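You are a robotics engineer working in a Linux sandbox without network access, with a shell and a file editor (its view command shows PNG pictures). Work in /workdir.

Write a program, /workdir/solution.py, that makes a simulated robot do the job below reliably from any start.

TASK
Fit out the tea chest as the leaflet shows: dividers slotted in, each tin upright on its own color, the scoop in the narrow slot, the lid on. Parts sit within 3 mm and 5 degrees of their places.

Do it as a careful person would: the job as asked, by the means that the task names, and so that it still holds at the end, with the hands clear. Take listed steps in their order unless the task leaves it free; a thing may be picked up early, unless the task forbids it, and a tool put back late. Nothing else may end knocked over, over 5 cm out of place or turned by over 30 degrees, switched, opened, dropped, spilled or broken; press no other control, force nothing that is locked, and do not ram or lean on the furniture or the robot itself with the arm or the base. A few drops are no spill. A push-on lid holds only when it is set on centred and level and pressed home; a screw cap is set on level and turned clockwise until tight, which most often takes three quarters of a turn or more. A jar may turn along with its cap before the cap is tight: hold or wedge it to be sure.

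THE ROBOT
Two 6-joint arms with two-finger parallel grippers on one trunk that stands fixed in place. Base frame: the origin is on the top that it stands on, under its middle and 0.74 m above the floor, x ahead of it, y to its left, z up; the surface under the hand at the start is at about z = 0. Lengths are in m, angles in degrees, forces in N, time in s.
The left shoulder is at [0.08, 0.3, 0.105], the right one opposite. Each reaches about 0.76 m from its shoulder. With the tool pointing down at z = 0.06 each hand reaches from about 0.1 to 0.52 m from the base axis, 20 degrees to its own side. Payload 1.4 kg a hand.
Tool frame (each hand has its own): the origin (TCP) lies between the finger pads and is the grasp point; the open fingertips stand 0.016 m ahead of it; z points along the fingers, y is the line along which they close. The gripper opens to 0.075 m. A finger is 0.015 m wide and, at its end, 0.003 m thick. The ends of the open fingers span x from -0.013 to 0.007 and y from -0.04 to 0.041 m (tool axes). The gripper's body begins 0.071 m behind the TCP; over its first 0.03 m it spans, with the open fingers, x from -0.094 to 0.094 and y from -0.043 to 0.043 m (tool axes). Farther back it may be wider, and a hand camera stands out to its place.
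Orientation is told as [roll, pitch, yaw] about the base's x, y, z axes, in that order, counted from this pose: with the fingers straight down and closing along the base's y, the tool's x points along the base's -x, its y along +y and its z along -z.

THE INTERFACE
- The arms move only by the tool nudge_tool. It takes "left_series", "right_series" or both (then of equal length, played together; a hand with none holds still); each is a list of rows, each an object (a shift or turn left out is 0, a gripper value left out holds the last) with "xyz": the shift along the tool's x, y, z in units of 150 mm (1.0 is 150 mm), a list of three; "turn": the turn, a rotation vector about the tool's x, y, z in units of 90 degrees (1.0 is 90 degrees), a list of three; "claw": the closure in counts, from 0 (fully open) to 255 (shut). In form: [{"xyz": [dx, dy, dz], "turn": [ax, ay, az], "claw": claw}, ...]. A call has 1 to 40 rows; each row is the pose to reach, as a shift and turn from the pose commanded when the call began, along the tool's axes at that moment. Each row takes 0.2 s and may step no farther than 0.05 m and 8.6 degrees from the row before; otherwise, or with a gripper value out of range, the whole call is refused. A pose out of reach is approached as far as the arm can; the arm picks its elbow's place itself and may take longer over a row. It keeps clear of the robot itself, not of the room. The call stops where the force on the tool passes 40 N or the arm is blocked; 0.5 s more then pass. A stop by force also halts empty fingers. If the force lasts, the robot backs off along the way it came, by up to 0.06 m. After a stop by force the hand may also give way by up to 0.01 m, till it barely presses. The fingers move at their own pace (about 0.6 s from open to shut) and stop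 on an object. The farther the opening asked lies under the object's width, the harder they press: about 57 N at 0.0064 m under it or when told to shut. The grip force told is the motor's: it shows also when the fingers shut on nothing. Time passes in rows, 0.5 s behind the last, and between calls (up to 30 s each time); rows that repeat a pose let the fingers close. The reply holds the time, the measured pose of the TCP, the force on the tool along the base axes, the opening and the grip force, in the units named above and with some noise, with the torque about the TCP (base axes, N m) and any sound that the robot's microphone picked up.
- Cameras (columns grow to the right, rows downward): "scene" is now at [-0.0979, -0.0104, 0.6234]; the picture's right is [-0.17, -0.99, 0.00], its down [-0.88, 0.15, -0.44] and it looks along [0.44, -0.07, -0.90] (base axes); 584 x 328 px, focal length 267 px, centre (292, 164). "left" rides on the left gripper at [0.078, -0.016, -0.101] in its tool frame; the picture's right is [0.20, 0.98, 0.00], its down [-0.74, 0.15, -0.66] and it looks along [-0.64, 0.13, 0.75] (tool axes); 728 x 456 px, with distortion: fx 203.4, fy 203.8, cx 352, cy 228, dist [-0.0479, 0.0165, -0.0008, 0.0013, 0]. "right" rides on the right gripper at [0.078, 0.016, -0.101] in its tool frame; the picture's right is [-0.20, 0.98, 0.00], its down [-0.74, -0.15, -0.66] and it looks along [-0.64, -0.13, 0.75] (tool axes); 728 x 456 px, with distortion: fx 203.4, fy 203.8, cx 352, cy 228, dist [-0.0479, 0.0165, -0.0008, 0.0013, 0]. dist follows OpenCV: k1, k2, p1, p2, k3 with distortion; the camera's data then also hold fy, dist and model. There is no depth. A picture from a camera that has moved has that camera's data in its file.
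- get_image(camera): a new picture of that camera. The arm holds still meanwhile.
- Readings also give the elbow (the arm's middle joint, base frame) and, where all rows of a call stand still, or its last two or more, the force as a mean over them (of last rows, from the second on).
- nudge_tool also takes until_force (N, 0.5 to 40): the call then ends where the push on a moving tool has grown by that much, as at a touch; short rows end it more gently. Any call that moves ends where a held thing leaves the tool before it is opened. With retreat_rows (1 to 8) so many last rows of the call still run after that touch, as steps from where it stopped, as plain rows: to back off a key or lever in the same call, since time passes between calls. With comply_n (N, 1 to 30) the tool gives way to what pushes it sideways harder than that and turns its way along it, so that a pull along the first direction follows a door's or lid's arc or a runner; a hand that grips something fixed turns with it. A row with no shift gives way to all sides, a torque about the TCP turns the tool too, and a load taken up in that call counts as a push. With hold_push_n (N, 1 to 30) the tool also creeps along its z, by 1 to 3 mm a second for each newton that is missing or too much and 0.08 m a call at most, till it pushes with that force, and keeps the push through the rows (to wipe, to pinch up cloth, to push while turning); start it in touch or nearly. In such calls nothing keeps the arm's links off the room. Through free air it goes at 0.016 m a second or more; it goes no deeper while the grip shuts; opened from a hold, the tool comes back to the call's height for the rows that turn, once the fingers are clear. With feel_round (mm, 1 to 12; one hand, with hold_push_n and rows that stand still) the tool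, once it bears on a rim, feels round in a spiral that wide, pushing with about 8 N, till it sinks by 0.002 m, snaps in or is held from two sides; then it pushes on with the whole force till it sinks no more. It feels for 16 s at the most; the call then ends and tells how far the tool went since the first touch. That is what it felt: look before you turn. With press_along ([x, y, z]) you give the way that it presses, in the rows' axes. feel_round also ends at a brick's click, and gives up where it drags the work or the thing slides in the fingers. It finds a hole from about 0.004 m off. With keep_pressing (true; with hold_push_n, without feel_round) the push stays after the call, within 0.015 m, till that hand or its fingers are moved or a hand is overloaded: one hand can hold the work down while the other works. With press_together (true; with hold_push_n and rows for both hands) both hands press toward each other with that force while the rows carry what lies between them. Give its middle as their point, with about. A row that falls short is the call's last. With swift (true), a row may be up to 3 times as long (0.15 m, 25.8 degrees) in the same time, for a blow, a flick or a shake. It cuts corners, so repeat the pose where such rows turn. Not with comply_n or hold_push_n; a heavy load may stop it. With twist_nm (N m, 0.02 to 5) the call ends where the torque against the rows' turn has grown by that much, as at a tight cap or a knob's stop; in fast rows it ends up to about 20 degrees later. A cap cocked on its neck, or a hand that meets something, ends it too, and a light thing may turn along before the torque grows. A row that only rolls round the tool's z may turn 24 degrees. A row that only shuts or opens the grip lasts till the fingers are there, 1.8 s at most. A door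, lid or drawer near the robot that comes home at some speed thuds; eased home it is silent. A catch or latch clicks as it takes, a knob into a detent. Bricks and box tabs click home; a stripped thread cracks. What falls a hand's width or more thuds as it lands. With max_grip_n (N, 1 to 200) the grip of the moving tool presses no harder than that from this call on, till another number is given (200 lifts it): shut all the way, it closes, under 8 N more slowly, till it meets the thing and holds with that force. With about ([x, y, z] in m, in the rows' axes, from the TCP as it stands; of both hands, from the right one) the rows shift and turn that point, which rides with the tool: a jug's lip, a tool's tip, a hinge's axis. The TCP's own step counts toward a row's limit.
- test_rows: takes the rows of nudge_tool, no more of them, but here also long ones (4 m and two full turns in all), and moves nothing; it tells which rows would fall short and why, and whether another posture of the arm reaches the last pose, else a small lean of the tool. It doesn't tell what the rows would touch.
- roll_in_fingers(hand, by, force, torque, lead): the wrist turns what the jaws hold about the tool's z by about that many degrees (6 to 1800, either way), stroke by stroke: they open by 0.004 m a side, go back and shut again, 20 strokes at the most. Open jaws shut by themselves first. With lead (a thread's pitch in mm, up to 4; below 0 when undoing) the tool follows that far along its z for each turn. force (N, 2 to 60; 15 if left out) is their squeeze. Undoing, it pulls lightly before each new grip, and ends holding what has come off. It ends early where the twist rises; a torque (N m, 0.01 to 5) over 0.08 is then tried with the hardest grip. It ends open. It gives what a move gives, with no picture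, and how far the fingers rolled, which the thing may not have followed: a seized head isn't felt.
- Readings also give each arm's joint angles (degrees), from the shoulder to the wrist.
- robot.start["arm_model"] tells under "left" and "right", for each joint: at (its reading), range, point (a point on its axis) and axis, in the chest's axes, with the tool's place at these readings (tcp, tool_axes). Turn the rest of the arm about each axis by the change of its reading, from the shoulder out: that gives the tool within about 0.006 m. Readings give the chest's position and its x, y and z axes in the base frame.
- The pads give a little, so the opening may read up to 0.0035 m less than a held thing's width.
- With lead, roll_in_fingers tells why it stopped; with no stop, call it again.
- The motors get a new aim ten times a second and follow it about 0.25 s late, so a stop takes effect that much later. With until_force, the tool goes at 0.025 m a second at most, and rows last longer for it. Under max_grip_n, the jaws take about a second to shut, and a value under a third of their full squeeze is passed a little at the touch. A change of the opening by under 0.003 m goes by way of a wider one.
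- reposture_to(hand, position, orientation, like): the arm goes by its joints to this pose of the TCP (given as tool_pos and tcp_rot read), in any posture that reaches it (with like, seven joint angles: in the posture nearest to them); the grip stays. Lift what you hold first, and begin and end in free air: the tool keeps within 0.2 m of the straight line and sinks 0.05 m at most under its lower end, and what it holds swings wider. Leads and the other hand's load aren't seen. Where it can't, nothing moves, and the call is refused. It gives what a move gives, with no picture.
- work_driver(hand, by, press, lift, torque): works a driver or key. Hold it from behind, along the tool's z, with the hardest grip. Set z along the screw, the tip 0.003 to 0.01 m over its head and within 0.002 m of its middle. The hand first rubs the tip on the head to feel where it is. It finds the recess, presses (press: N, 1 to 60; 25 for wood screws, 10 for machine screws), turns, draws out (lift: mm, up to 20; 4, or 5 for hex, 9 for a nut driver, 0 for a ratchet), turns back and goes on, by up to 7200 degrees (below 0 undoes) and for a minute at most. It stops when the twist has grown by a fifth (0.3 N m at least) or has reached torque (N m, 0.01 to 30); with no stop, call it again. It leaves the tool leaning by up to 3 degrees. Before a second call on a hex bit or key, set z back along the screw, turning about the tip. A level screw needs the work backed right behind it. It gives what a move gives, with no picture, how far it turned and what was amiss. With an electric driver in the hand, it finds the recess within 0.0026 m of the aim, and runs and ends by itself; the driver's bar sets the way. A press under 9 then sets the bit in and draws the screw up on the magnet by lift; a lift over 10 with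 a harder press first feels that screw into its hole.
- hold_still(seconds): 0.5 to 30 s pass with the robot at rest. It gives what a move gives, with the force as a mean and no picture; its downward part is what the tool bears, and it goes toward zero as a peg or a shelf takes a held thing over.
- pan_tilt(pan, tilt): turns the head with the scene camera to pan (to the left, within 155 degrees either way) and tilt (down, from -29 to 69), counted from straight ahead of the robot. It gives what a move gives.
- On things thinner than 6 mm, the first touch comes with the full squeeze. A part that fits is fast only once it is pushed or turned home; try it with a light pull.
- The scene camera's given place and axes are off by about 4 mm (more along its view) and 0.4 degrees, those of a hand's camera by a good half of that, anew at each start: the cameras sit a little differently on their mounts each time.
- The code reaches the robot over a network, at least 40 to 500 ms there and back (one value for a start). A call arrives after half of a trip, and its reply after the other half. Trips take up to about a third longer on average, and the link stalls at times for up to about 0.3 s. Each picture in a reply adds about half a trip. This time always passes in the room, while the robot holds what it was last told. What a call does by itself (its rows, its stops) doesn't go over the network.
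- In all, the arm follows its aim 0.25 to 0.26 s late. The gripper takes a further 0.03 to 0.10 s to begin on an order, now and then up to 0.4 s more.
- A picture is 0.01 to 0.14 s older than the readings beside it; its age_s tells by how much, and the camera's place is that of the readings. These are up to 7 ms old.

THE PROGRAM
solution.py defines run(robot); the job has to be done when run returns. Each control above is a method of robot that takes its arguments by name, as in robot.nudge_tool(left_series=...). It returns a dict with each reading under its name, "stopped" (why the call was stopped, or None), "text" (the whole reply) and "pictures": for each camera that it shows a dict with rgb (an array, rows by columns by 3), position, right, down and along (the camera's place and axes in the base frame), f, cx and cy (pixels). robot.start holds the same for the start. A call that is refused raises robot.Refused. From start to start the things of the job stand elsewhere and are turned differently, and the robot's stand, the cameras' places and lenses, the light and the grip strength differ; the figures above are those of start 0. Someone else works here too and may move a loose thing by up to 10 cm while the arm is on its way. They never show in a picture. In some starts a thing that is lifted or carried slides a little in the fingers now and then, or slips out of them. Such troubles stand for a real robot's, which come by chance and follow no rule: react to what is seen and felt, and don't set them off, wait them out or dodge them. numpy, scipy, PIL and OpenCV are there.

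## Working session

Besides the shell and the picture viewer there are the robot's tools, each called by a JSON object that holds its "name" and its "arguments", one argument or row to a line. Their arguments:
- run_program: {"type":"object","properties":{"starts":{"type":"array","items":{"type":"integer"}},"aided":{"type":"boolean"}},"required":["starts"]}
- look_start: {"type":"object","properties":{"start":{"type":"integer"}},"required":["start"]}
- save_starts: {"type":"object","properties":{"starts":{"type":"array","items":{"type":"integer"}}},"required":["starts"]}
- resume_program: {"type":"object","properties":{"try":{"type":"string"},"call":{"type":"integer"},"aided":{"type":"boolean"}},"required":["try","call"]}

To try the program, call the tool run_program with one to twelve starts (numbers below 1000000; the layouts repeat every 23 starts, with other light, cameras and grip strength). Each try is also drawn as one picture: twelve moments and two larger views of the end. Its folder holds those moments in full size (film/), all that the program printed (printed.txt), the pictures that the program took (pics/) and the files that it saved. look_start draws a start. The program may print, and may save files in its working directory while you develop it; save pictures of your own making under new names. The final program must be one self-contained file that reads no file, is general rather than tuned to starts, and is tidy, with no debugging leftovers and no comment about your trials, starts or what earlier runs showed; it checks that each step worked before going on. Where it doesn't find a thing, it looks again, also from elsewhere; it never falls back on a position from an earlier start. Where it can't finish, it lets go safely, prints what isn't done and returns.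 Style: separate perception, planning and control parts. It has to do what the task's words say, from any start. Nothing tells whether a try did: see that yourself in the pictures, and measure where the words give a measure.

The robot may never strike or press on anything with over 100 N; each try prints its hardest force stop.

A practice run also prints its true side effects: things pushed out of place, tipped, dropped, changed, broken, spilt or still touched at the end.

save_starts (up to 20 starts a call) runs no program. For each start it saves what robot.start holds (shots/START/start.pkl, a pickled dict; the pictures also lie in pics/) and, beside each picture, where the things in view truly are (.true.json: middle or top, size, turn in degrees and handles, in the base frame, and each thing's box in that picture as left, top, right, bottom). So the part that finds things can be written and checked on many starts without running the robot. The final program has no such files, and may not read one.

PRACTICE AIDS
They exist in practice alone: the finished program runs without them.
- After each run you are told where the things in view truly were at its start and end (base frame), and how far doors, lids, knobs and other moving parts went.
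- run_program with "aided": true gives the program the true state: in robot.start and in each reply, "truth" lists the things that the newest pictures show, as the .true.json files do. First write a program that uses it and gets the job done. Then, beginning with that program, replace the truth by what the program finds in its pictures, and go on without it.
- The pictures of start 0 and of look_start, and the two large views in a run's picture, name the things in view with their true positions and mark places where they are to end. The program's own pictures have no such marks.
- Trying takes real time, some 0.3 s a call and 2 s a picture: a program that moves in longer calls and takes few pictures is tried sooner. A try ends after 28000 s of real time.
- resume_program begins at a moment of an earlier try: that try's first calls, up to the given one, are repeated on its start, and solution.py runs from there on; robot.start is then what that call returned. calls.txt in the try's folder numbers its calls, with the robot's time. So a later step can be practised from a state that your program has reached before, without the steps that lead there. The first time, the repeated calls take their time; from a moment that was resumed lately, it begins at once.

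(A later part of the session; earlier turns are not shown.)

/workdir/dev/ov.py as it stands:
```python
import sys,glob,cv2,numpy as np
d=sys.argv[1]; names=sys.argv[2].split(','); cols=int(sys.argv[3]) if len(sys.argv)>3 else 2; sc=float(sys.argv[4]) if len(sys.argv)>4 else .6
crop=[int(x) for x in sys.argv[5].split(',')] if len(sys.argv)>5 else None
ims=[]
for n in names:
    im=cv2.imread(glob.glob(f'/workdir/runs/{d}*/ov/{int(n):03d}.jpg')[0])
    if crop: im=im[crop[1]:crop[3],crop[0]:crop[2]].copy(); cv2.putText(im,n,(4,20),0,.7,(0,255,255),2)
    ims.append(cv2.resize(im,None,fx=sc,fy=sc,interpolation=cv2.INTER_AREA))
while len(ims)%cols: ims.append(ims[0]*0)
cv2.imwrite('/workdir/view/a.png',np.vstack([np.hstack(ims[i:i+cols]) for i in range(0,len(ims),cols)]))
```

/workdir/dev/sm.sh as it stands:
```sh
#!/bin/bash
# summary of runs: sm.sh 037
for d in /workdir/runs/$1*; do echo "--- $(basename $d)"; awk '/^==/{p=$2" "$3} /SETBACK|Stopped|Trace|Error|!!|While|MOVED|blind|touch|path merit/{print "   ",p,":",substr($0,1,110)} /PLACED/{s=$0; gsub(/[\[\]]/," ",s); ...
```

{"name": "run_program", "arguments": {
  "starts": [76,77,78,79,80,81,82,83],
  "aided": true
}}

```text
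start 76: the program ran to its end; ended at 1260 s after 620 calls; force stops 0; side effects: tc lid is still touched; picture: runs/037_start76/film.png
truly, at the start (base frame, m): tea chest middle [0.271, 0.125, 0.023], turned -88.0 degrees; long divider middle [0.197, -0.093, 0.027], turned -100.0 degrees; short divider middle [0.162, -0.086, 0.027], turned -100.0 degrees; short divider middle [0.126, -0.08, 0.027], turned -100.0 degrees; red tea tin middle [0.436, 0.175, 0.03], turned -142.0 degrees; green tea tin middle [0.386, 0.415, 0.03], turned 73.0 degrees; blue tea tin middle [0.424, 0.033, 0.03], turned 11.0 degrees; yellow tea tin middle [0.394, 0.288, 0.03], turned -10.0 degrees; purple tea tin middle [0.46, 0.469, 0.03], turned -21.0 degrees; black tea tin middle [0.31, 0.362, 0.03], turned -111.0 degrees; tea scoop middle [0.23, 0.382, 0.009], turned 91.0 degrees; tea chest lid middle [0.401, -0.165, 0.032], turned -90.0 degrees; candelabra arm middle [0.349, -0.516, 0.051], turned 0.0 degrees; leaflet middle [0.619, 0.12, 0.133], turned -90.0 degrees; candelabra arm middle [0.349, -0.563, 0.051], turned 0.0 degrees; candelabra arm middle [0.349, -0.61, 0.051], turned 0.0 degrees
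truly, at the end (base frame, m): tea chest middle [0.273, 0.127, 0.023], turned -87.0 degrees; long divider middle [0.295, 0.128, 0.027], turned -86.0 degrees; short divider middle [0.293, 0.156, 0.027], turned 3.0 degrees; short divider middle [0.296, 0.1, 0.027], turned 3.0 degrees; red tea tin middle [0.318, 0.186, 0.038], turned -150.0 degrees; green tea tin middle [0.324, 0.13, 0.038], turned -13.0 degrees; blue tea tin middle [0.327, 0.073, 0.038], turned 0.0 degrees; yellow tea tin middle [0.26, 0.183, 0.038], turned 30.0 degrees; purple tea tin middle [0.267, 0.127, 0.038], turned -166.0 degrees; black tea tin middle [0.27, 0.071, 0.038], turned 102.0 degrees; tea scoop middle [0.214, 0.123, 0.017], turned -86.0 degrees; tea chest lid middle [0.273, 0.123, 0.074], turned -87.0 degrees; divider rest middle [0.165, -0.087, 0.01], turned -100.0 degrees; leaflet middle [0.619, 0.12, 0.133], turned -90.0 degrees

start 77: the program ran to its end; ended at 1122 s after 484 calls; force stops 0; side effects: none; picture: runs/037_start77/film.png
truly, at the start (base frame, m): tea chest middle [0.261, -0.021, 0.023], turned 83.0 degrees; long divider middle [0.247, -0.229, 0.027], turned -94.0 degrees; short divider middle [0.211, -0.227, 0.027], turned -94.0 degrees; short divider middle [0.175, -0.224, 0.027], turned -94.0 degrees; red tea tin middle [0.424, 0.084, 0.03], turned -6.0 degrees; green tea tin middle [0.392, 0.223, 0.03], turned 75.0 degrees; blue tea tin middle [0.445, -0.11, 0.03], turned -131.0 degrees; yellow tea tin middle [0.207, 0.186, 0.03], turned 43.0 degrees; purple tea tin middle [0.477, 0.357, 0.03], turned 39.0 degrees; black tea tin middle [0.359, 0.387, 0.03], turned -110.0 degrees; tea scoop middle [0.208, 0.311, 0.009], turned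 33.0 degrees; tea chest lid middle [0.435, -0.335, 0.032], turned 65.0 degrees; divider rest middle [0.211, -0.227, 0.01], turned -94.0 degrees; large tier middle [0.42, 0.52, 0.017], turned -90.0 degrees; small tier middle [0.255, 0.51, 0.017], turned -90.0 degrees; candelabra arm middle [0.349, -0.616, 0.051], turned 0.0 degrees
truly, at the end (base frame, m): tea chest middle [0.261, -0.022, 0.023], turned 84.0 degrees; long divider middle [0.239, -0.019, 0.027], turned -96.0 degrees; short divider middle [0.236, -0.048, 0.027], turned 174.0 degrees; short divider middle [0.242, 0.009, 0.027], turned 174.0 degrees; red tea tin middle [0.204, -0.072, 0.038], turned -27.0 degrees; green tea tin middle [0.211, -0.015, 0.038], turned 40.0 degrees; blue tea tin middle [0.217, 0.04, 0.038], turned -123.0 degrees; yellow tea tin middle [0.261, -0.078, 0.038], turned 23.0 degrees; purple tea tin middle [0.267, -0.022, 0.038], turned -27.0 degrees; black tea tin middle [0.274, 0.035, 0.038], turned -175.0 degrees; tea scoop middle [0.319, -0.028, 0.017], turned 85.0 degrees; tea chest lid middle [0.261, -0.022, 0.07], turned 84.0 degrees

start 78: the program ran to its end; ended at 1320 s after 539 calls; force stops 0; side effects: none; picture: runs/037_start78/film.png
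truly, at the start (base frame, m): tea chest middle [0.254, 0.184, 0.023], turned 11.0 degrees; long divider middle [0.303, -0.063, 0.027], turned -118.0 degrees; short divider middle [0.271, -0.046, 0.027], turned -118.0 degrees; short divider middle [0.24, -0.028, 0.027], turned -118.0 degrees; red tea tin middle [0.185, 0.375, 0.03], turned -148.0 degrees; green tea tin middle [0.378, 0.426, 0.03], turned 89.0 degrees; blue tea tin middle [0.451, 0.54, 0.03], turned -3.0 degrees; yellow tea tin middle [0.271, 0.398, 0.03], turned -16.0 degrees; purple tea tin middle [0.221, 0.562, 0.03], turned 143.0 degrees; black tea tin middle [0.629, 0.542, 0.03], turned -104.0 degrees; tea scoop middle [0.103, 0.463, 0.009], turned -19.0 degrees; tea chest lid middle [0.463, -0.097, 0.032], turned -4.0 degrees; candelabra arm middle [0.349, -0.416, 0.051], turned 0.0 degrees; candelabra arm middle [0.349, -0.463, 0.051], turned 0.0 degrees; small tier middle [0.255, 0.71, 0.017], turned -90.0 degrees; candelabra arm middle [0.349, -0.51, 0.051], turned 0.0 degrees
truly, at the end (base frame, m): tea chest middle [0.255, 0.185, 0.023], turned 11.0 degrees; long divider middle [0.251, 0.206, 0.027], turned 11.0 degrees; short divider middle [0.223, 0.201, 0.027], turned -79.0 degrees; short divider middle [0.279, 0.212, 0.027], turned -79.0 degrees; red tea tin middle [0.189, 0.224, 0.038], turned -92.0 degrees; green tea tin middle [0.246, 0.235, 0.038], turned -6.0 degrees; blue tea tin middle [0.302, 0.245, 0.038], turned -66.0 degrees; yellow tea tin middle [0.201, 0.166, 0.038], turned -170.0 degrees; purple tea tin middle [0.256, 0.18, 0.038], turned 64.0 degrees; black tea tin middle [0.313, 0.188, 0.038], turned -139.0 degrees; tea scoop middle [0.267, 0.126, 0.017], turned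 11.0 degrees; tea chest lid middle [0.463, -0.097, 0.032], turned -4.0 degrees

start 79: the program ran to its end; ended at 602 s after 289 calls; force stops 0; side effects: none; picture: runs/037_start79/film.png
truly, at the start (base frame, m): tea chest middle [0.29, 0.098, 0.023], turned 167.0 degrees; long divider middle [0.257, -0.138, 0.027], turned -106.0 degrees; short divider middle [0.222, -0.128, 0.027], turned -106.0 degrees; short divider middle [0.188, -0.118, 0.027], turned -106.0 degrees; red tea tin middle [0.085, 0.139, 0.03], turned 46.0 degrees; green tea tin middle [0.518, 0.468, 0.03], turned -101.0 degrees; blue tea tin middle [0.475, 0.103, 0.03], turned 89.0 degrees; yellow tea tin middle [0.182, 0.488, 0.03], turned -172.0 degrees; purple tea tin middle [0.455, 0.208, 0.03], turned 166.0 degrees; black tea tin middle [0.323, 0.389, 0.03], turned 133.0 degrees; tea scoop middle [0.219, 0.352, 0.009], turned 81.0 degrees; tea chest lid middle [0.407, -0.134, 0.032], turned -94.0 degrees; candelabra arm middle [0.349, -0.516, 0.051], turned 0.0 degrees; divider rest middle [0.222, -0.128, 0.01], turned -106.0 degrees; leaflet middle [0.619, 0.12, 0.133], turned -90.0 degrees; candelabra arm middle [0.349, -0.563, 0.051], turned 0.0 degrees
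truly, at the end (base frame, m): tea chest middle [0.29, 0.097, 0.023], turned 167.0 degrees; long divider middle [0.284, 0.075, 0.027], turned -13.0 degrees; short divider middle [0.312, 0.069, 0.027], turned -103.0 degrees; short divider middle [0.257, 0.082, 0.027], turned -103.0 degrees; red tea tin middle [0.333, 0.036, 0.038], turned 18.0 degrees; green tea tin middle [0.278, 0.05, 0.038], turned -174.0 degrees; blue tea tin middle [0.223, 0.062, 0.038], turned 59.0 degrees; yellow tea tin middle [0.346, 0.09, 0.038], turned 160.0 degrees; purple tea tin middle [0.291, 0.104, 0.038], turned -146.0 degrees; black tea tin middle [0.237, 0.117, 0.038], turned 149.0 degrees; tea scoop middle [0.303, 0.154, 0.017], turned 167.0 degrees; tea chest lid middle [0.291, 0.098, 0.07], turned -13.0 degrees

start 80: the program ran to its end; ended at 695 s after 294 calls; force stops 0; side effects: none; picture: runs/037_start80/film.png
truly, at the start (base frame, m): tea chest middle [0.384, -0.01, 0.023], turned 89.0 degrees; long divider middle [0.255, -0.186, 0.027], turned -83.0 degrees; short divider middle [0.219, -0.191, 0.027], turned -83.0 degrees; short divider middle [0.183, -0.195, 0.027], turned -83.0 degrees; red tea tin middle [0.522, 0.348, 0.03], turned -175.0 degrees; green tea tin middle [0.152, 0.201, 0.03], turned -144.0 degrees; blue tea tin middle [0.213, 0.05, 0.03], turned 110.0 degrees; yellow tea tin middle [0.43, 0.354, 0.03], turned 46.0 degrees; purple tea tin middle [0.399, 0.272, 0.03], turned 74.0 degrees; black tea tin middle [0.397, 0.198, 0.03], turned -101.0 degrees; tea scoop middle [0.279, 0.19, 0.009], turned -118.0 degrees; tea chest lid middle [0.478, -0.354, 0.032], turned -172.0 degrees; divider rest middle [0.219, -0.191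, 0.01], turned -83.0 degrees; large tier middle [0.42, 0.52, 0.017], turned -90.0 degrees; small tier middle [0.255, 0.51, 0.017], turned -90.0 degrees; candelabra arm middle [0.349, -0.616, 0.051], turned 0.0 degrees
truly, at the end (base frame, m): tea chest middle [0.384, -0.011, 0.023], turned 89.0 degrees; long divider middle [0.362, -0.011, 0.027], turned -91.0 degrees; short divider middle [0.362, -0.039, 0.027], turned 179.0 degrees; short divider middle [0.362, 0.017, 0.027], turned 179.0 degrees; red tea tin middle [0.333, -0.067, 0.038], turned 140.0 degrees; green tea tin middle [0.334, -0.01, 0.038], turned 138.0 degrees; blue tea tin middle [0.334, 0.047, 0.038], turned 125.0 degrees; yellow tea tin middle [0.39, -0.067, 0.038], turned -14.0 degrees; purple tea tin middle [0.39, -0.012, 0.038], turned 29.0 degrees; black tea tin middle [0.392, 0.046, 0.038], turned -101.0 degrees; tea scoop middle [0.444, -0.012, 0.017], turned 89.0 degrees; tea chest lid middle [0.385, -0.012, 0.07], turned -91.0 degrees

start 81: the program ran to its end; ended at 1316 s after 487 calls; force stops 0; side effects: none; picture: runs/037_start81/film.png
truly, at the start (base frame, m): tea chest middle [0.31, 0.151, 0.023], turned -7.0 degrees; long divider middle [0.195, -0.143, 0.027], turned -113.0 degrees; short divider middle [0.162, -0.129, 0.027], turned -113.0 degrees; short divider middle [0.129, -0.115, 0.027], turned -113.0 degrees; red tea tin middle [0.396, 0.389, 0.03], turned -22.0 degrees; green tea tin middle [0.568, 0.491, 0.03], turned -41.0 degrees; blue tea tin middle [0.153, 0.14, 0.03], turned -74.0 degrees; yellow tea tin middle [0.51, 0.391, 0.03], turned 15.0 degrees; purple tea tin middle [0.226, 0.488, 0.03], turned 116.0 degrees;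 black tea tin middle [0.462, 0.304, 0.03], turned -136.0 degrees; tea scoop middle [0.261, 0.387, 0.009], turned -158.0 degrees; tea chest lid middle [0.404, -0.076, 0.032], turned 1.0 degrees; candelabra arm middle [0.349, -0.516, 0.051], turned 0.0 degrees; leaflet middle [0.619, 0.12, 0.133], turned -90.0 degrees; candelabra arm middle [0.349, -0.563, 0.051], turned 0.0 degrees; divider rest middle [0.162, -0.129, 0.01], turned -113.0 degrees
truly, at the end (base frame, m): tea chest middle [0.31, 0.15, 0.023], turned -7.0 degrees; long divider middle [0.312, 0.172, 0.027], turned -7.0 degrees; short divider middle [0.284, 0.176, 0.027], turned -97.0 degrees; short divider middle [0.341, 0.169, 0.027], turned -97.0 degrees; red tea tin middle [0.259, 0.209, 0.038], turned -105.0 degrees; green tea tin middle [0.315, 0.201, 0.038], turned -109.0 degrees; blue tea tin middle [0.372, 0.192, 0.038], turned 24.0 degrees; yellow tea tin middle [0.253, 0.152, 0.038], turned -142.0 degrees; purple tea tin middle [0.308, 0.145, 0.038], turned 34.0 degrees; black tea tin middle [0.365, 0.137, 0.038], turned 172.0 degrees; tea scoop middle [0.302, 0.093, 0.017], turned -8.0 degrees; tea chest lid middle [0.358, -0.099, 0.032], turned 0.0 degrees

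start 82: the program ran to its end; ended at 797 s after 374 calls; force stops 0; side effects: none; picture: runs/037_start82/film.png
truly, at the start (base frame, m): tea chest middle [0.331, -0.219, 0.023], turned -95.0 degrees; long divider middle [0.278, -0.426, 0.027], turned -89.0 degrees; short divider middle [0.242, -0.426, 0.027], turned -89.0 degrees; short divider middle [0.206, -0.427, 0.027], turned -89.0 degrees; red tea tin middle [0.371, -0.014, 0.03], turned 167.0 degrees; green tea tin middle [0.373, 0.178, 0.03], turned 133.0 degrees; blue tea tin middle [0.097, 0.025, 0.03], turned -179.0 degrees; yellow tea tin middle [0.217, -0.023, 0.03], turned -65.0 degrees; purple tea tin middle [0.427, 0.072, 0.03], turned 156.0 degrees; black tea tin middle [0.654, 0.106, 0.03], turned -47.0 degrees; tea scoop middle [0.108, -0.158, 0.009], turned -18.0 degrees; tea chest lid middle [0.414, -0.45, 0.032], turned -88.0 degrees; large tier middle [0.42, 0.32, 0.017], turned -90.0 degrees; divider rest middle [0.242, -0.426, 0.01], turned -89.0 degrees; small tier middle [0.255, 0.31, 0.017], turned -90.0 degrees; crown middle [0.275, 0.415, 0.011], turned -90.0 degrees
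truly, at the end (base frame, m): tea chest middle [0.333, -0.215, 0.023], turned -93.0 degrees; long divider middle [0.354, -0.216, 0.027], turned 87.0 degrees; short divider middle [0.356, -0.187, 0.027], turned -3.0 degrees; short divider middle [0.353, -0.244, 0.027], turned -3.0 degrees; red tea tin middle [0.386, -0.16, 0.038], turned 164.0 degrees; green tea tin middle [0.383, -0.217, 0.038], turned 84.0 degrees; blue tea tin middle [0.38, -0.275, 0.038], turned 133.0 degrees; yellow tea tin middle [0.328, -0.158, 0.038], turned -128.0 degrees; purple tea tin middle [0.325, -0.215, 0.038], turned 152.0 degrees; black tea tin middle [0.323, -0.271, 0.038], turned -80.0 degrees; tea scoop middle [0.276, -0.211, 0.017], turned -94.0 degrees; tea chest lid middle [0.332, -0.214, 0.07], turned -93.0 degrees

start 83: the program ran to its end; ended at 567 s after 305 calls; force stops 0; side effects: none; picture: runs/037_start83/film.png
truly, at the start (base frame, m): tea chest middle [0.356, -0.279, 0.023], turned -157.0 degrees; long divider middle [0.188, -0.518, 0.027], turned -109.0 degrees; short divider middle [0.154, -0.506, 0.027], turned -109.0 degrees; short divider middle [0.12, -0.495, 0.027], turned -109.0 degrees; red tea tin middle [0.168, -0.24, 0.03], turned -39.0 degrees; green tea tin middle [0.391, 0.037, 0.03], turned -63.0 degrees; blue tea tin middle [0.127, -0.077, 0.03], turned -112.0 degrees; yellow tea tin middle [0.445, -0.051, 0.03], turned -124.0 degrees; purple tea tin middle [0.277, 0.002, 0.03], turned -173.0 degrees; black tea tin middle [0.306, -0.077, 0.03], turned -83.0 degrees; tea scoop middle [0.148, 0.0, 0.009], turned -2.0 degrees; tea chest lid middle [0.451, -0.58, 0.032], turned -170.0 degrees; large tier middle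 [0.42, 0.22, 0.017], turned -90.0 degrees; medium tier middle [0.44, 0.385, 0.017], turned -90.0 degrees; crown middle [0.275, 0.315, 0.011], turned -90.0 degrees; small tier middle [0.255, 0.21, 0.017], turned -90.0 degrees
truly, at the end (base frame, m): tea chest middle [0.357, -0.279, 0.023], turned -157.0 degrees; short divider middle [0.391, -0.287, 0.027], turned -66.0 degrees; short divider middle [0.339, -0.31, 0.027], turned -67.0 degrees; red tea tin middle [0.428, -0.302, 0.038], turned -30.0 degrees; green tea tin middle [0.376, -0.325, 0.038], turned -130.0 degrees; blue tea tin middle [0.323, -0.349, 0.038], turned 152.0 degrees; yellow tea tin middle [0.405, -0.25, 0.038], turned -85.0 degrees; purple tea tin middle [0.353, -0.273, 0.038], turned -165.0 degrees; black tea tin middle [0.301, -0.295, 0.038], turned -105.0 degrees; tea scoop middle [0.334, -0.225, 0.017], turned -156.0 degrees; tea chest lid middle [0.357, -0.278, 0.07], turned -157.0 degrees; divider rest middle [0.156, -0.508, 0.01], turned -109.0 degrees
```

```bash
cd /workdir/dev; ./sm.sh 037 24
```

```text
--- 037_start76
      1     first short :   SETBACK the divider rest isn't where it was
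      1     first short :      MOVED 1
      2     scoop  :      MOVED 1
      1     lid  :      MOVED 1.6
      1     lid  :   SETBACK the lid doesn't go on
      1     lid  :      MOVED 1
      1     lid  :   SETBACK the lid doesn't go on
      3     lid  :      MOVED 1
      1     lid  :   SETBACK the lid doesn't go on
      3     lid  :      MOVED 1
      1     lid  :   SETBACK the lid doesn't go on
      3     lid  :      MOVED 1
      1     lid  :   SETBACK the lid doesn't go on
      4     lid  :      MOVED 1
      1     lid  :   SETBACK the lid doesn't go on
      1     lid  :      MOVED 1
      1     lid  :   SETBACK the chest isn't where it was
      1     lid  :   SETBACK the chest has moved
      1     lid  :   !! 586 stopped in row 8 (right hand): the held thing left the tool; the commanded pose is now the measured o
      1     lid  :   SETBACK the right arm was stopped: stopped in row 8 (right hand): the held thing left the tool; the commande
      2     lid  :      MOVED 1
      1     lid  : Traceback (most recent call last):
      1     lid  :     if s._n>620: raise RuntimeError('dev cap')
      1     lid  : RuntimeError: dev cap
--- 037_start77
      2     long divider :      MOVED 1
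      1     scoop  :   !! 262 stopped in row 7 (left hand): the force on the tool changed by as much as was asked; the commanded po
      1     scoop  :    touch: stopped in row 7 (left hand): the force on the tool changed by as much as was asked; the commanded p
      7     scoop  :      MOVED 1
      1     scoop  :      MOVED 1.6
      4     scoop  :      MOVED 1
      1     scoop  :      MOVED 1.6
      7     scoop  :      MOVED 1
      1     scoop  :      MOVED 1.6
      1    placed:  0.9 0.0 0.3 0.3 1.0 0.9 1.2 0.2 1.0 3.3 3.2 2.7 2.7 2.5 2.5 2.8 2.8 0.9 1.5 | relays 2 | real 953
--- 037_start78
      1     long divider :      MOVED 1
      1     black tin :   path merit -0.0122 0.16 30
      1     black tin :   !! 202 left hand out of reach, approached as far as the arm can: row 13 (row 13: the arm can't take that pos
      1     black tin :   SETBACK the left arm was stopped: out of reach
      1     black tin :   path merit -0.0123 0.16 30
      1     black tin :   path merit -0.0026 0.16 30
      6     scoop  :      MOVED 1
     20     lid  :   SETBACK the chest isn't where it was
      1     lid  : Stopped, as the chest isn't where it was. Not in place: lid.
      1    placed:  0.7 0.6 0.6 1.2 1.1 1.0 1.6 1.0 1.5 0.9 | relays 3 | real 1038
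--- 037_start79
      1     long divider :      MOVED 1
      1     first short :      MOVED 1
      1     lid  :   path merit -0.0026 0.16 30
      1     lid  :   path merit -0.002 0.16 30
      1     lid  :      MOVED 1
      1    placed:  0.3 0.4 0.1 0.9 1.5 0.6 1.0 0.5 0.3 0.6 2.2 | relays  | real 556
--- 037_start80
      1    placed:  0.3 0.2 0.2 0.8 0.6 0.8 0.8 0.2 1.3 1.8 1.2 | relays  | real 580
--- 037_start81
      1     scoop  :      MOVED 1
      1     scoop  :      MOVED 1.6
     19     lid  :   SETBACK the chest isn't where it was
      1     lid  : Stopped, as the chest isn't where it was. Not in place: lid.
      1     lid  :      MOVED 1
      1    placed:  1.1 0.4 0.5 1.1 0.8 1.0 0.2 0.9 1.0 1.3 | relays 3 | real 1080
--- 037_start82
      2     long divider :      MOVED 1
      1     blue tin :   path merit -0.0017 0.16 30
      1     blue tin :   path merit -0.0022 0.16 30
      1    placed:  0.4 0.7 0.6 0.8 0.5 1.0 0.3 1.3 1.1 1.5 1.2 | relays 4 | real 664
--- 037_start83
      1     scoop  :      MOVED 1
      1    placed:  0.6 0.5 0.7 0.8 2.0 2.0 0.5 0.9 1.1 0.6 0.9 0.7 1.3 | relays  | real 525
```

```bash
cd /workdir; for k in 78 81; do echo $k; sed -n '/== lid/,$p' runs/037_start$k/trace.txt | head -32 | cut -c1-170; done; echo 76;  sed -n '/== lid/,$p' runs/037_start76/trace.txt | head -75 | cut -c1-170
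```

```text
78
== lid
  plan lid -1  6.62
    [328] chest r0 sup 0.22 n 73 d [0.3 2.3 1.7] [ 3.1 -0.3 -1. ]
    [328] chest r0.04 sup 0.44 n 165 d [ 1.4 33.5  4.7] [ 5.1 -1.2 -1.3]
    [328] chest r0.13 sup 0.44 n 165 d [ 1.4 33.5  4.7] [ 5.1 -1.2 -1.3]
  SETBACK the chest isn't where it was
  find 332 {'che': np.float64(1.37)}
  plan lid -1  6.63
    [339] chest r0 sup 0.15 n 54 d [-1.2  4.6  1.6] [5.6 2.8 0.6]
    [339] chest r0.04 sup 0.37 n 136 d [-4.9 22.   3.2] [ 4.4 -4.7 -3.3]
    [339] chest r0.13 sup 0.37 n 136 d [-4.9 22.   3.2] [ 4.4 -4.7 -3.3]
  SETBACK the chest isn't where it was
  find 343 {'che': np.float64(1.18)}
  plan lid -1  6.63
    [350] chest r0 sup 0.16 n 51 d [ 0.6  6.3 -1.6] [ 6.5 -0.3  0.3]
    [350] chest r0.04 sup 0.44 n 150 d [-5.7 16.4  0.4] [-1.   1.3 -1.5]
    [350] chest r0.13 sup 0.45 n 155 d [-11.3  14.6   9. ] [ 1.6 -0.2 -3. ]
  SETBACK the chest isn't where it was
  find 354 {'che': np.float64(1.17)}
  plan lid -1  6.63
    [361] chest r0 sup 0.16 n 55 d [ 1.   5.6 -3.3] [ 5.5 -2.2 -0.6]
    [361] chest r0.04 sup 0.48 n 171 d [-12.1  14.6  10.6] [ 2.1  0.2 -2.7]
    [361] chest r0.13 sup 0.48 n 171 d [-12.1  14.6  10.6] [ 2.1  0.2 -2.7]
  SETBACK the chest isn't where it was
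  find 365 {'che': np.float64(1.16)}
  plan lid -1  6.63
    [372] chest r0 sup 0.16 n 57 d [ 1.7  5.9 -4.3] [ 5.9 -2.5 -0.2]
    [372] chest r0.04 sup 0.38 n 135 d [-5.5 20.2  2.5] [ 2.5 -4.1 -3.2]
    [372] chest r0.13 sup 0.38 n 135 d [-5.5 20.2  2.5] [ 2.5 -4.1 -3.2]
  SETBACK the chest isn't where it was
  find 376 {'che': np.float64(1.16)}
  plan lid -1  6.63
81
== lid
  plan lid 1  3.42
    [271] chest r0 sup 0.22 n 85 d [-2.4 -2.7  1.3] [-2.  -0.1  0.9]
    [271] chest r0.04 sup 0.86 n 373 d [ 15.2 -11.2  -0.2] [-0.3 -0.1  2.3]
    [273] lid r0 sup 0.68 n 179 d [-0.8 -4.7  3.9] [-0.5 -1.1  1. ]
    [273] lid r0.04 sup 0.99 n 270 d [ 2.3 -4.5  3.2] [-0.5 -0.   1.2]
    [275] lid r0 sup 0.94 n 246 d [-0.1 -0.   2.1] [-0.1  0.3  0. ]
    [278] lid r0 sup 0.89 n 229 d [0.2 0.5 1.5] [0.  0.4 0.1]
  width 0.0227 held vs plan [ 0.3  0.4 -1.9] [0.1 0.5 0. ] [-48.  44.  59.  54.  -8. -18.]
  plan lid 1  2.54
  seat [-30.  -8. 119.  45.   3.   7.]
  viewpoints [176, 176, 180] 28
    [281] chest r0 sup 0.00 n 0 d [0. 0. 0.] [0. 0. 0.]
    [281] chest r0.04 sup 0.20 n 6 d [14.9 -6.4 -0.7] [-1.3  0.2 10.6]
    [281] chest r0.13 sup 0.20 n 6 d [14.9 -6.4 -0.7] [-1.3  0.2 10.6]
  SETBACK the chest isn't where it was
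  find 285 {'che': np.float64(1.42)}
  plan lid 1  2.54
  seat [-29.  -8. 119.  45.   4.   8.]
  viewpoints [176, 176, 178] 27
    [292] chest r0 sup 0.00 n 0 d [0. 0. 0.] [0. 0. 0.]
    [292] chest r0.04 sup 0.24 n 6 d [  6.8 -12.6   0. ] [-0.5  0.  11.7]
    [292] chest r0.13 sup 0.24 n 6 d [  6.8 -12.6   0. ] [-0.5  0.  11.7]
  SETBACK the chest isn't where it was
  find 296 {'che': np.float64(1.21)}
  plan lid 1  2.54
  seat [-29.  -8. 119.  45.   4.   8.]
  viewpoints [176, 176, 178] 27
    [303] chest r0 sup 0.00 n 0 d [0. 0. 0.] [0. 0. 0.]
    [303] chest r0.04 sup 0.19 n 3 d [ 14.3 -15.1  -2.2] [-0.9  1.  10.2]
    [303] chest r0.13 sup 0.19 n 3 d [ 14.3 -15.1  -2.2] [-0.9  1.  10.2]
  SETBACK the chest isn't where it was
76
== lid
  plan lid -1  3.45
    [261] chest r0 sup 0.29 n 109 d [ 3.1 -0.2 -0.3] [-1.1 -0.5  0.5]
    [261] chest r0.04 sup 0.80 n 292 d [11.7  6.2  3.3] [ 0.5 -2.1  1.3]
    [263] lid r0 sup 0.70 n 188 d [ 8.6  4.6 -0.5] [ 2.8  0.6 -1.6]
    [265] lid r0 sup 0.61 n 162 d [0.1 0.3 0.7] [ 1.4  0.4 -0.1]
    [268] lid r0 sup 0.63 n 167 d [-1.6 -1.1  0.7] [ 0.6  0.2 -0.1]
  width 0.0228 held vs plan [-2.5 -3.2 -1.4] [ 0.1  0.5 -0.1] [ 20.  14. 104.  39.  -5. -11.]
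  plan lid -1  2.61
  seat [65. 37. 61. 61. 13. 32.]
  viewpoints [64, 81, 150] 14
    [271] chest r0 sup 0.35 n 52 d [ 2.8 -2.2  1. ] [-3.1 -1.1 -0.2]
    [271] chest r0.04 sup 0.74 n 104 d [ 1.3 -4.7  6.4] [ 0.  -0.9  4.9]
    [273] held 0.58 n 153 | 0.58 n 153 [-0.2  0.2 -0.2] [ 0.1 -0.2 -0.3] | 0.90 n 232 [ 4.   3.1 -2.2] [ 0.2 -0.2 -0.4]
     MOVED 1.6
    [275] held 0.89 n 229 | 0.88 n 228 [-0.  0. -0.] [ 0. -0. -0.] | 0.89 n 229 [-0.  0. -0.] [ 0. -0. -0.]
   hover [-4.29 -2.85 -0.83] [ 2.32 -2.18  0.13] top 6.4 chest [269.2 129. ] -85.4
   stage [-4.49 -3.79 11.67] [ 2.18 -2.35  0.07] top 18.9 chest [269.2 129. ] -85.4
   stage [ 3.55  0.27 11.38] [ 1.58 -2.39 -0.05] top 17.8 chest [269.2 129. ] -85.4
   stage [3.62 0.19 5.59] [-0.75 -0.17 -0.1 ] top 7.0 chest [269.2 129. ] -85.4
   stage [ 2.91 -2.62  3.3 ] [-0.93 -0.89 -0.35] top 6.2 chest [269.2 129. ] -85.4
    [282] held 0.69 n 164 | 0.92 n 238 [ 0. -0.  0.] [ 0.1  1.4 -0.1] | 0.92 n 238 [ 0. -0.  0.] [ 0.1  1.4 -0.1]
   down [ 2.91 -2.62  3.3 ] [-0.93 -0.89 -0.35] top 6.2 chest [269.2 129. ] -85.4
    [284] held 0.61 n 157 | 0.91 n 235 [0. 0. 0.] [ 0.1  1.4 -0.1] | 0.91 n 235 [ 0. -0.  0.] [ 0.1  1.4 -0.1]
   hover [-4.72 -3.57 -0.39] [ 2.27 -2.31  0.07] top 6.9 chest [269.2 129. ] -85.4
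   stage [-2.68 -4.45 11.69] [ 1.88 -2.83  0.01] top 19.3 chest [269.2 129. ] -85.4
   stage [ 3.75 -0.38 10.62] [ 1.66 -2.56 -0.17] top 17.4 chest [269.2 129. ] -85.4
   stage [4.22 0.04 4.76] [-0.83 -0.43 -0.12] top 6.8 chest [269.2 129. ] -85.4
   stage [ 3.2  -2.26  3.36] [-0.75 -0.79 -0.35] top 5.8 chest [269.2 129. ] -85.4
    [291] held 0.80 n 191 | 0.92 n 238 [ 0. -0. -0.] [ 0.1  1.2 -0.1] | 0.92 n 238 [ 0. -0. -0.] [ 0.1  1.2 -0.1]
   down [ 3.2  -2.26  3.36] [-0.75 -0.79 -0.35] top 5.8 chest [269.2 129. ] -85.4
    [293] held 0.72 n 186 | 0.91 n 236 [ 0. -0. -0.] [ 0.1  1.2 -0.1] | 0.91 n 236 [ 0. -0. -0.] [ 0.1  1.2 -0.1]
   hover [-4.11 -2.81 -0.32] [ 2.37 -2.26 -0.03] top 7.1 chest [269.2 129. ] -85.4
   stage [-3.01 -4.02 13.07] [ 2.15 -2.48 -0.08] top 20.5 chest [269.2 129. ] -85.4
   stage [ 3.48 -0.07 12.09] [ 1.62 -2.48 -0.21] top 18.7 chest [269.2 129. ] -85.4
   stage [ 4.31 -0.06  4.55] [-0.83 -0.42 -0.22] top 6.5 chest [269.2 129. ] -85.4
   stage [ 3.6  -1.97  3.17] [-0.83 -0.84 -0.35] top 5.8 chest [269.2 129. ] -85.4
    [300] held 0.77 n 191 | 0.92 n 239 [ 0. -0. -0.] [ 0.   1.3 -0.2] | 0.92 n 239 [ 0. -0. -0.] [ 0.   1.3 -0.2]
   down [ 3.6  -1.97  3.17] [-0.83 -0.84 -0.35] top 5.8 chest [269.2 129. ] -85.4
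  SETBACK the lid doesn't go on
    [303] held 0.66 n 170 | 0.95 n 247 [0.1 0.1 0. ] [ 0.   1.4 -0.2] | 0.95 n 247 [0.1 0.1 0. ] [-0.   1.4 -0.2]
     MOVED 1
  plan lid -1  3.44
    [309] chest r0 sup 0.57 n 229 d [ 0.2 -0.2  4.5] [-0.   0.   0.7]
    [309] chest r0.04 sup 0.81 n 309 d [0.  4.  4.5] [0.1 0.2 0.7]
    [311] lid r0 sup 0.92 n 241 d [-2.6  2.2  0. ] [0.6 1.  0.2]
    [313] lid r0 sup 0.93 n 247 d [0.2 0.2 0.4] [0.5 0.8 0.1]
    [316] lid r0 sup 0.95 n 250 d [0.9 0.3 0.5] [ 0.4  0.5 -0. ]
  width 0.0228 held vs plan [-2.1 -0.1 -0.7] [-0.   0.6 -0.1] [  0.  14. 102.  40.   0.  -0.]
  plan lid -1  2.62
  seat [64. 36. 61. 61. 12. 27.]
  viewpoints [68, 95, 115] 13
    [319] chest r0 sup 0.75 n 85 d [ 5.9 -1.3  5.1] [-3.2 -0.7  0.4]
    [321] held 0.90 n 238 | 0.90 n 236 [ 0. -0. -0.] [ 0. -0.  0.] | 0.90 n 236 [ 0. -0. -0.] [ 0. -0.  0.]
    [323] held 0.90 n 238 | 0.91 n 240 [ 0. -0. -0.] [ 0. -0.  0.] | 0.91 n 240 [ 0. -0. -0.] [ 0. -0.  0.]
   hover [-5.23 -3.45 -0.37] [ 2.49 -2.22  0.1 ] top 7.1 chest [274.  123.8] -84.4
   stage [-4.27 -3.95 11.64] [ 2.19 -2.28  0.06] top 18.8 chest [274.  123.8] -84.4
   stage [ 4.    0.01 11.05] [ 1.34 -2.25 -0.16] top 16.9 chest [274.  123.8] -84.4
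   stage [ 5.3  -0.32  3.25] [-0.52 -0.5  -0.04] top 4.9 chest [274.  123.8] -84.4
   stage [ 4.3  -2.89  3.25] [-0.87 -0.91 -0.26] top 6.1 chest [274.  123.8] -84.4
    [330] held 0.64 n 168 | 0.91 n 242 [-0.  -0.1 -0.1] [-0.   1.5  0.1] | 0.90 n 240 [-0.  -0.1 -0.1] [-0.   1.5  0.1]
   down [ 4.3  -2.89  3.25] [-0.87 -0.91 -0.26] top 6.1 chest [274.  123.8] -84.4
    [332] held 0.66 n 175 | 0.93 n 247 [-0.  -0.1 -0.1] [-0.   1.5  0.1] | 0.93 n 246 [-0.  -0.1 -0.1] [-0.   1.5  0.1]
   hover [-3.82 -4.64  0.09] [ 2.14 -2.41  0.1 ] top 7.4 chest [274.  123.8] -84.4
   stage [-2.76 -4.87 11.62] [ 1.75 -2.73 -0.05] top 18.8 chest [274.  123.8] -84.4
   stage [ 4.48 -0.51 11.59] [ 1.55 -2.44 -0.03] top 18.0 chest [274.  123.8] -84.4
   stage [5.35 0.05 3.7 ] [-0.47 -0.37  0.02] top 5.0 chest [274.  123.8] -84.4
   stage [ 4.46 -2.51  3.18] [-0.69 -0.81 -0.26] top 5.6 chest [274.  123.8] -84.4
    [339] held 0.73 n 193 | 0.89 n 237 [ 0.  -0.1 -0.1] [-0.1  1.3  0.1] | 0.90 n 239 [ 0.  -0.1 -0.1] [-0.1  1.3  0.1]
   down [ 4.46 -2.51  3.18] [-0.69 -0.81 -0.26] top 5.6 chest [274.  123.8] -84.4
    [341] held 0.73 n 191 | 0.90 n 238 [ 0.  -0.1 -0.1] [-0.1  1.3  0.1] | 0.90 n 240 [ 0.  -0.1 -0.1] [-0.1  1.3  0.1]
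   hover [-3.61 -3.39 -0.39] [ 2.29 -2.23 -0.05] top 6.8 chest [274.  123.8] -84.4
   stage [-1.5  -4.79 12.28] [ 1.9  -2.55 -0.2 ] top 19.4 chest [274.  123.8] -84.4
   stage [ 4.38 -0.32 11.75] [ 1.63 -2.6  -0.04] top 18.6 chest [274.  123.8] -84.4
   stage [ 5.75 -0.38  3.54] [-0.64 -0.47 -0.08] top 5.3 chest [274.  123.8] -84.4
```

```bash
cd /workdir/dev; python ov.py 037_start78 328,350 2 0.5; cp ../view/a.png /tmp/a1.png;  python ov.py 037_start81 271,281 2 0.5; cp ../view/a.png /tmp/a2.png; python ov.py 037_start76 261,271 2 0.5; python - <<'E'
import cv2,numpy as np
cv2.imwrite('/workdir/view/a.png',np.vstack([cv2.imread(f) for f in ('/tmp/a1.png','/tmp/a2.png','/workdir/view/a.png')]))
E
```

```text
(no output)
```

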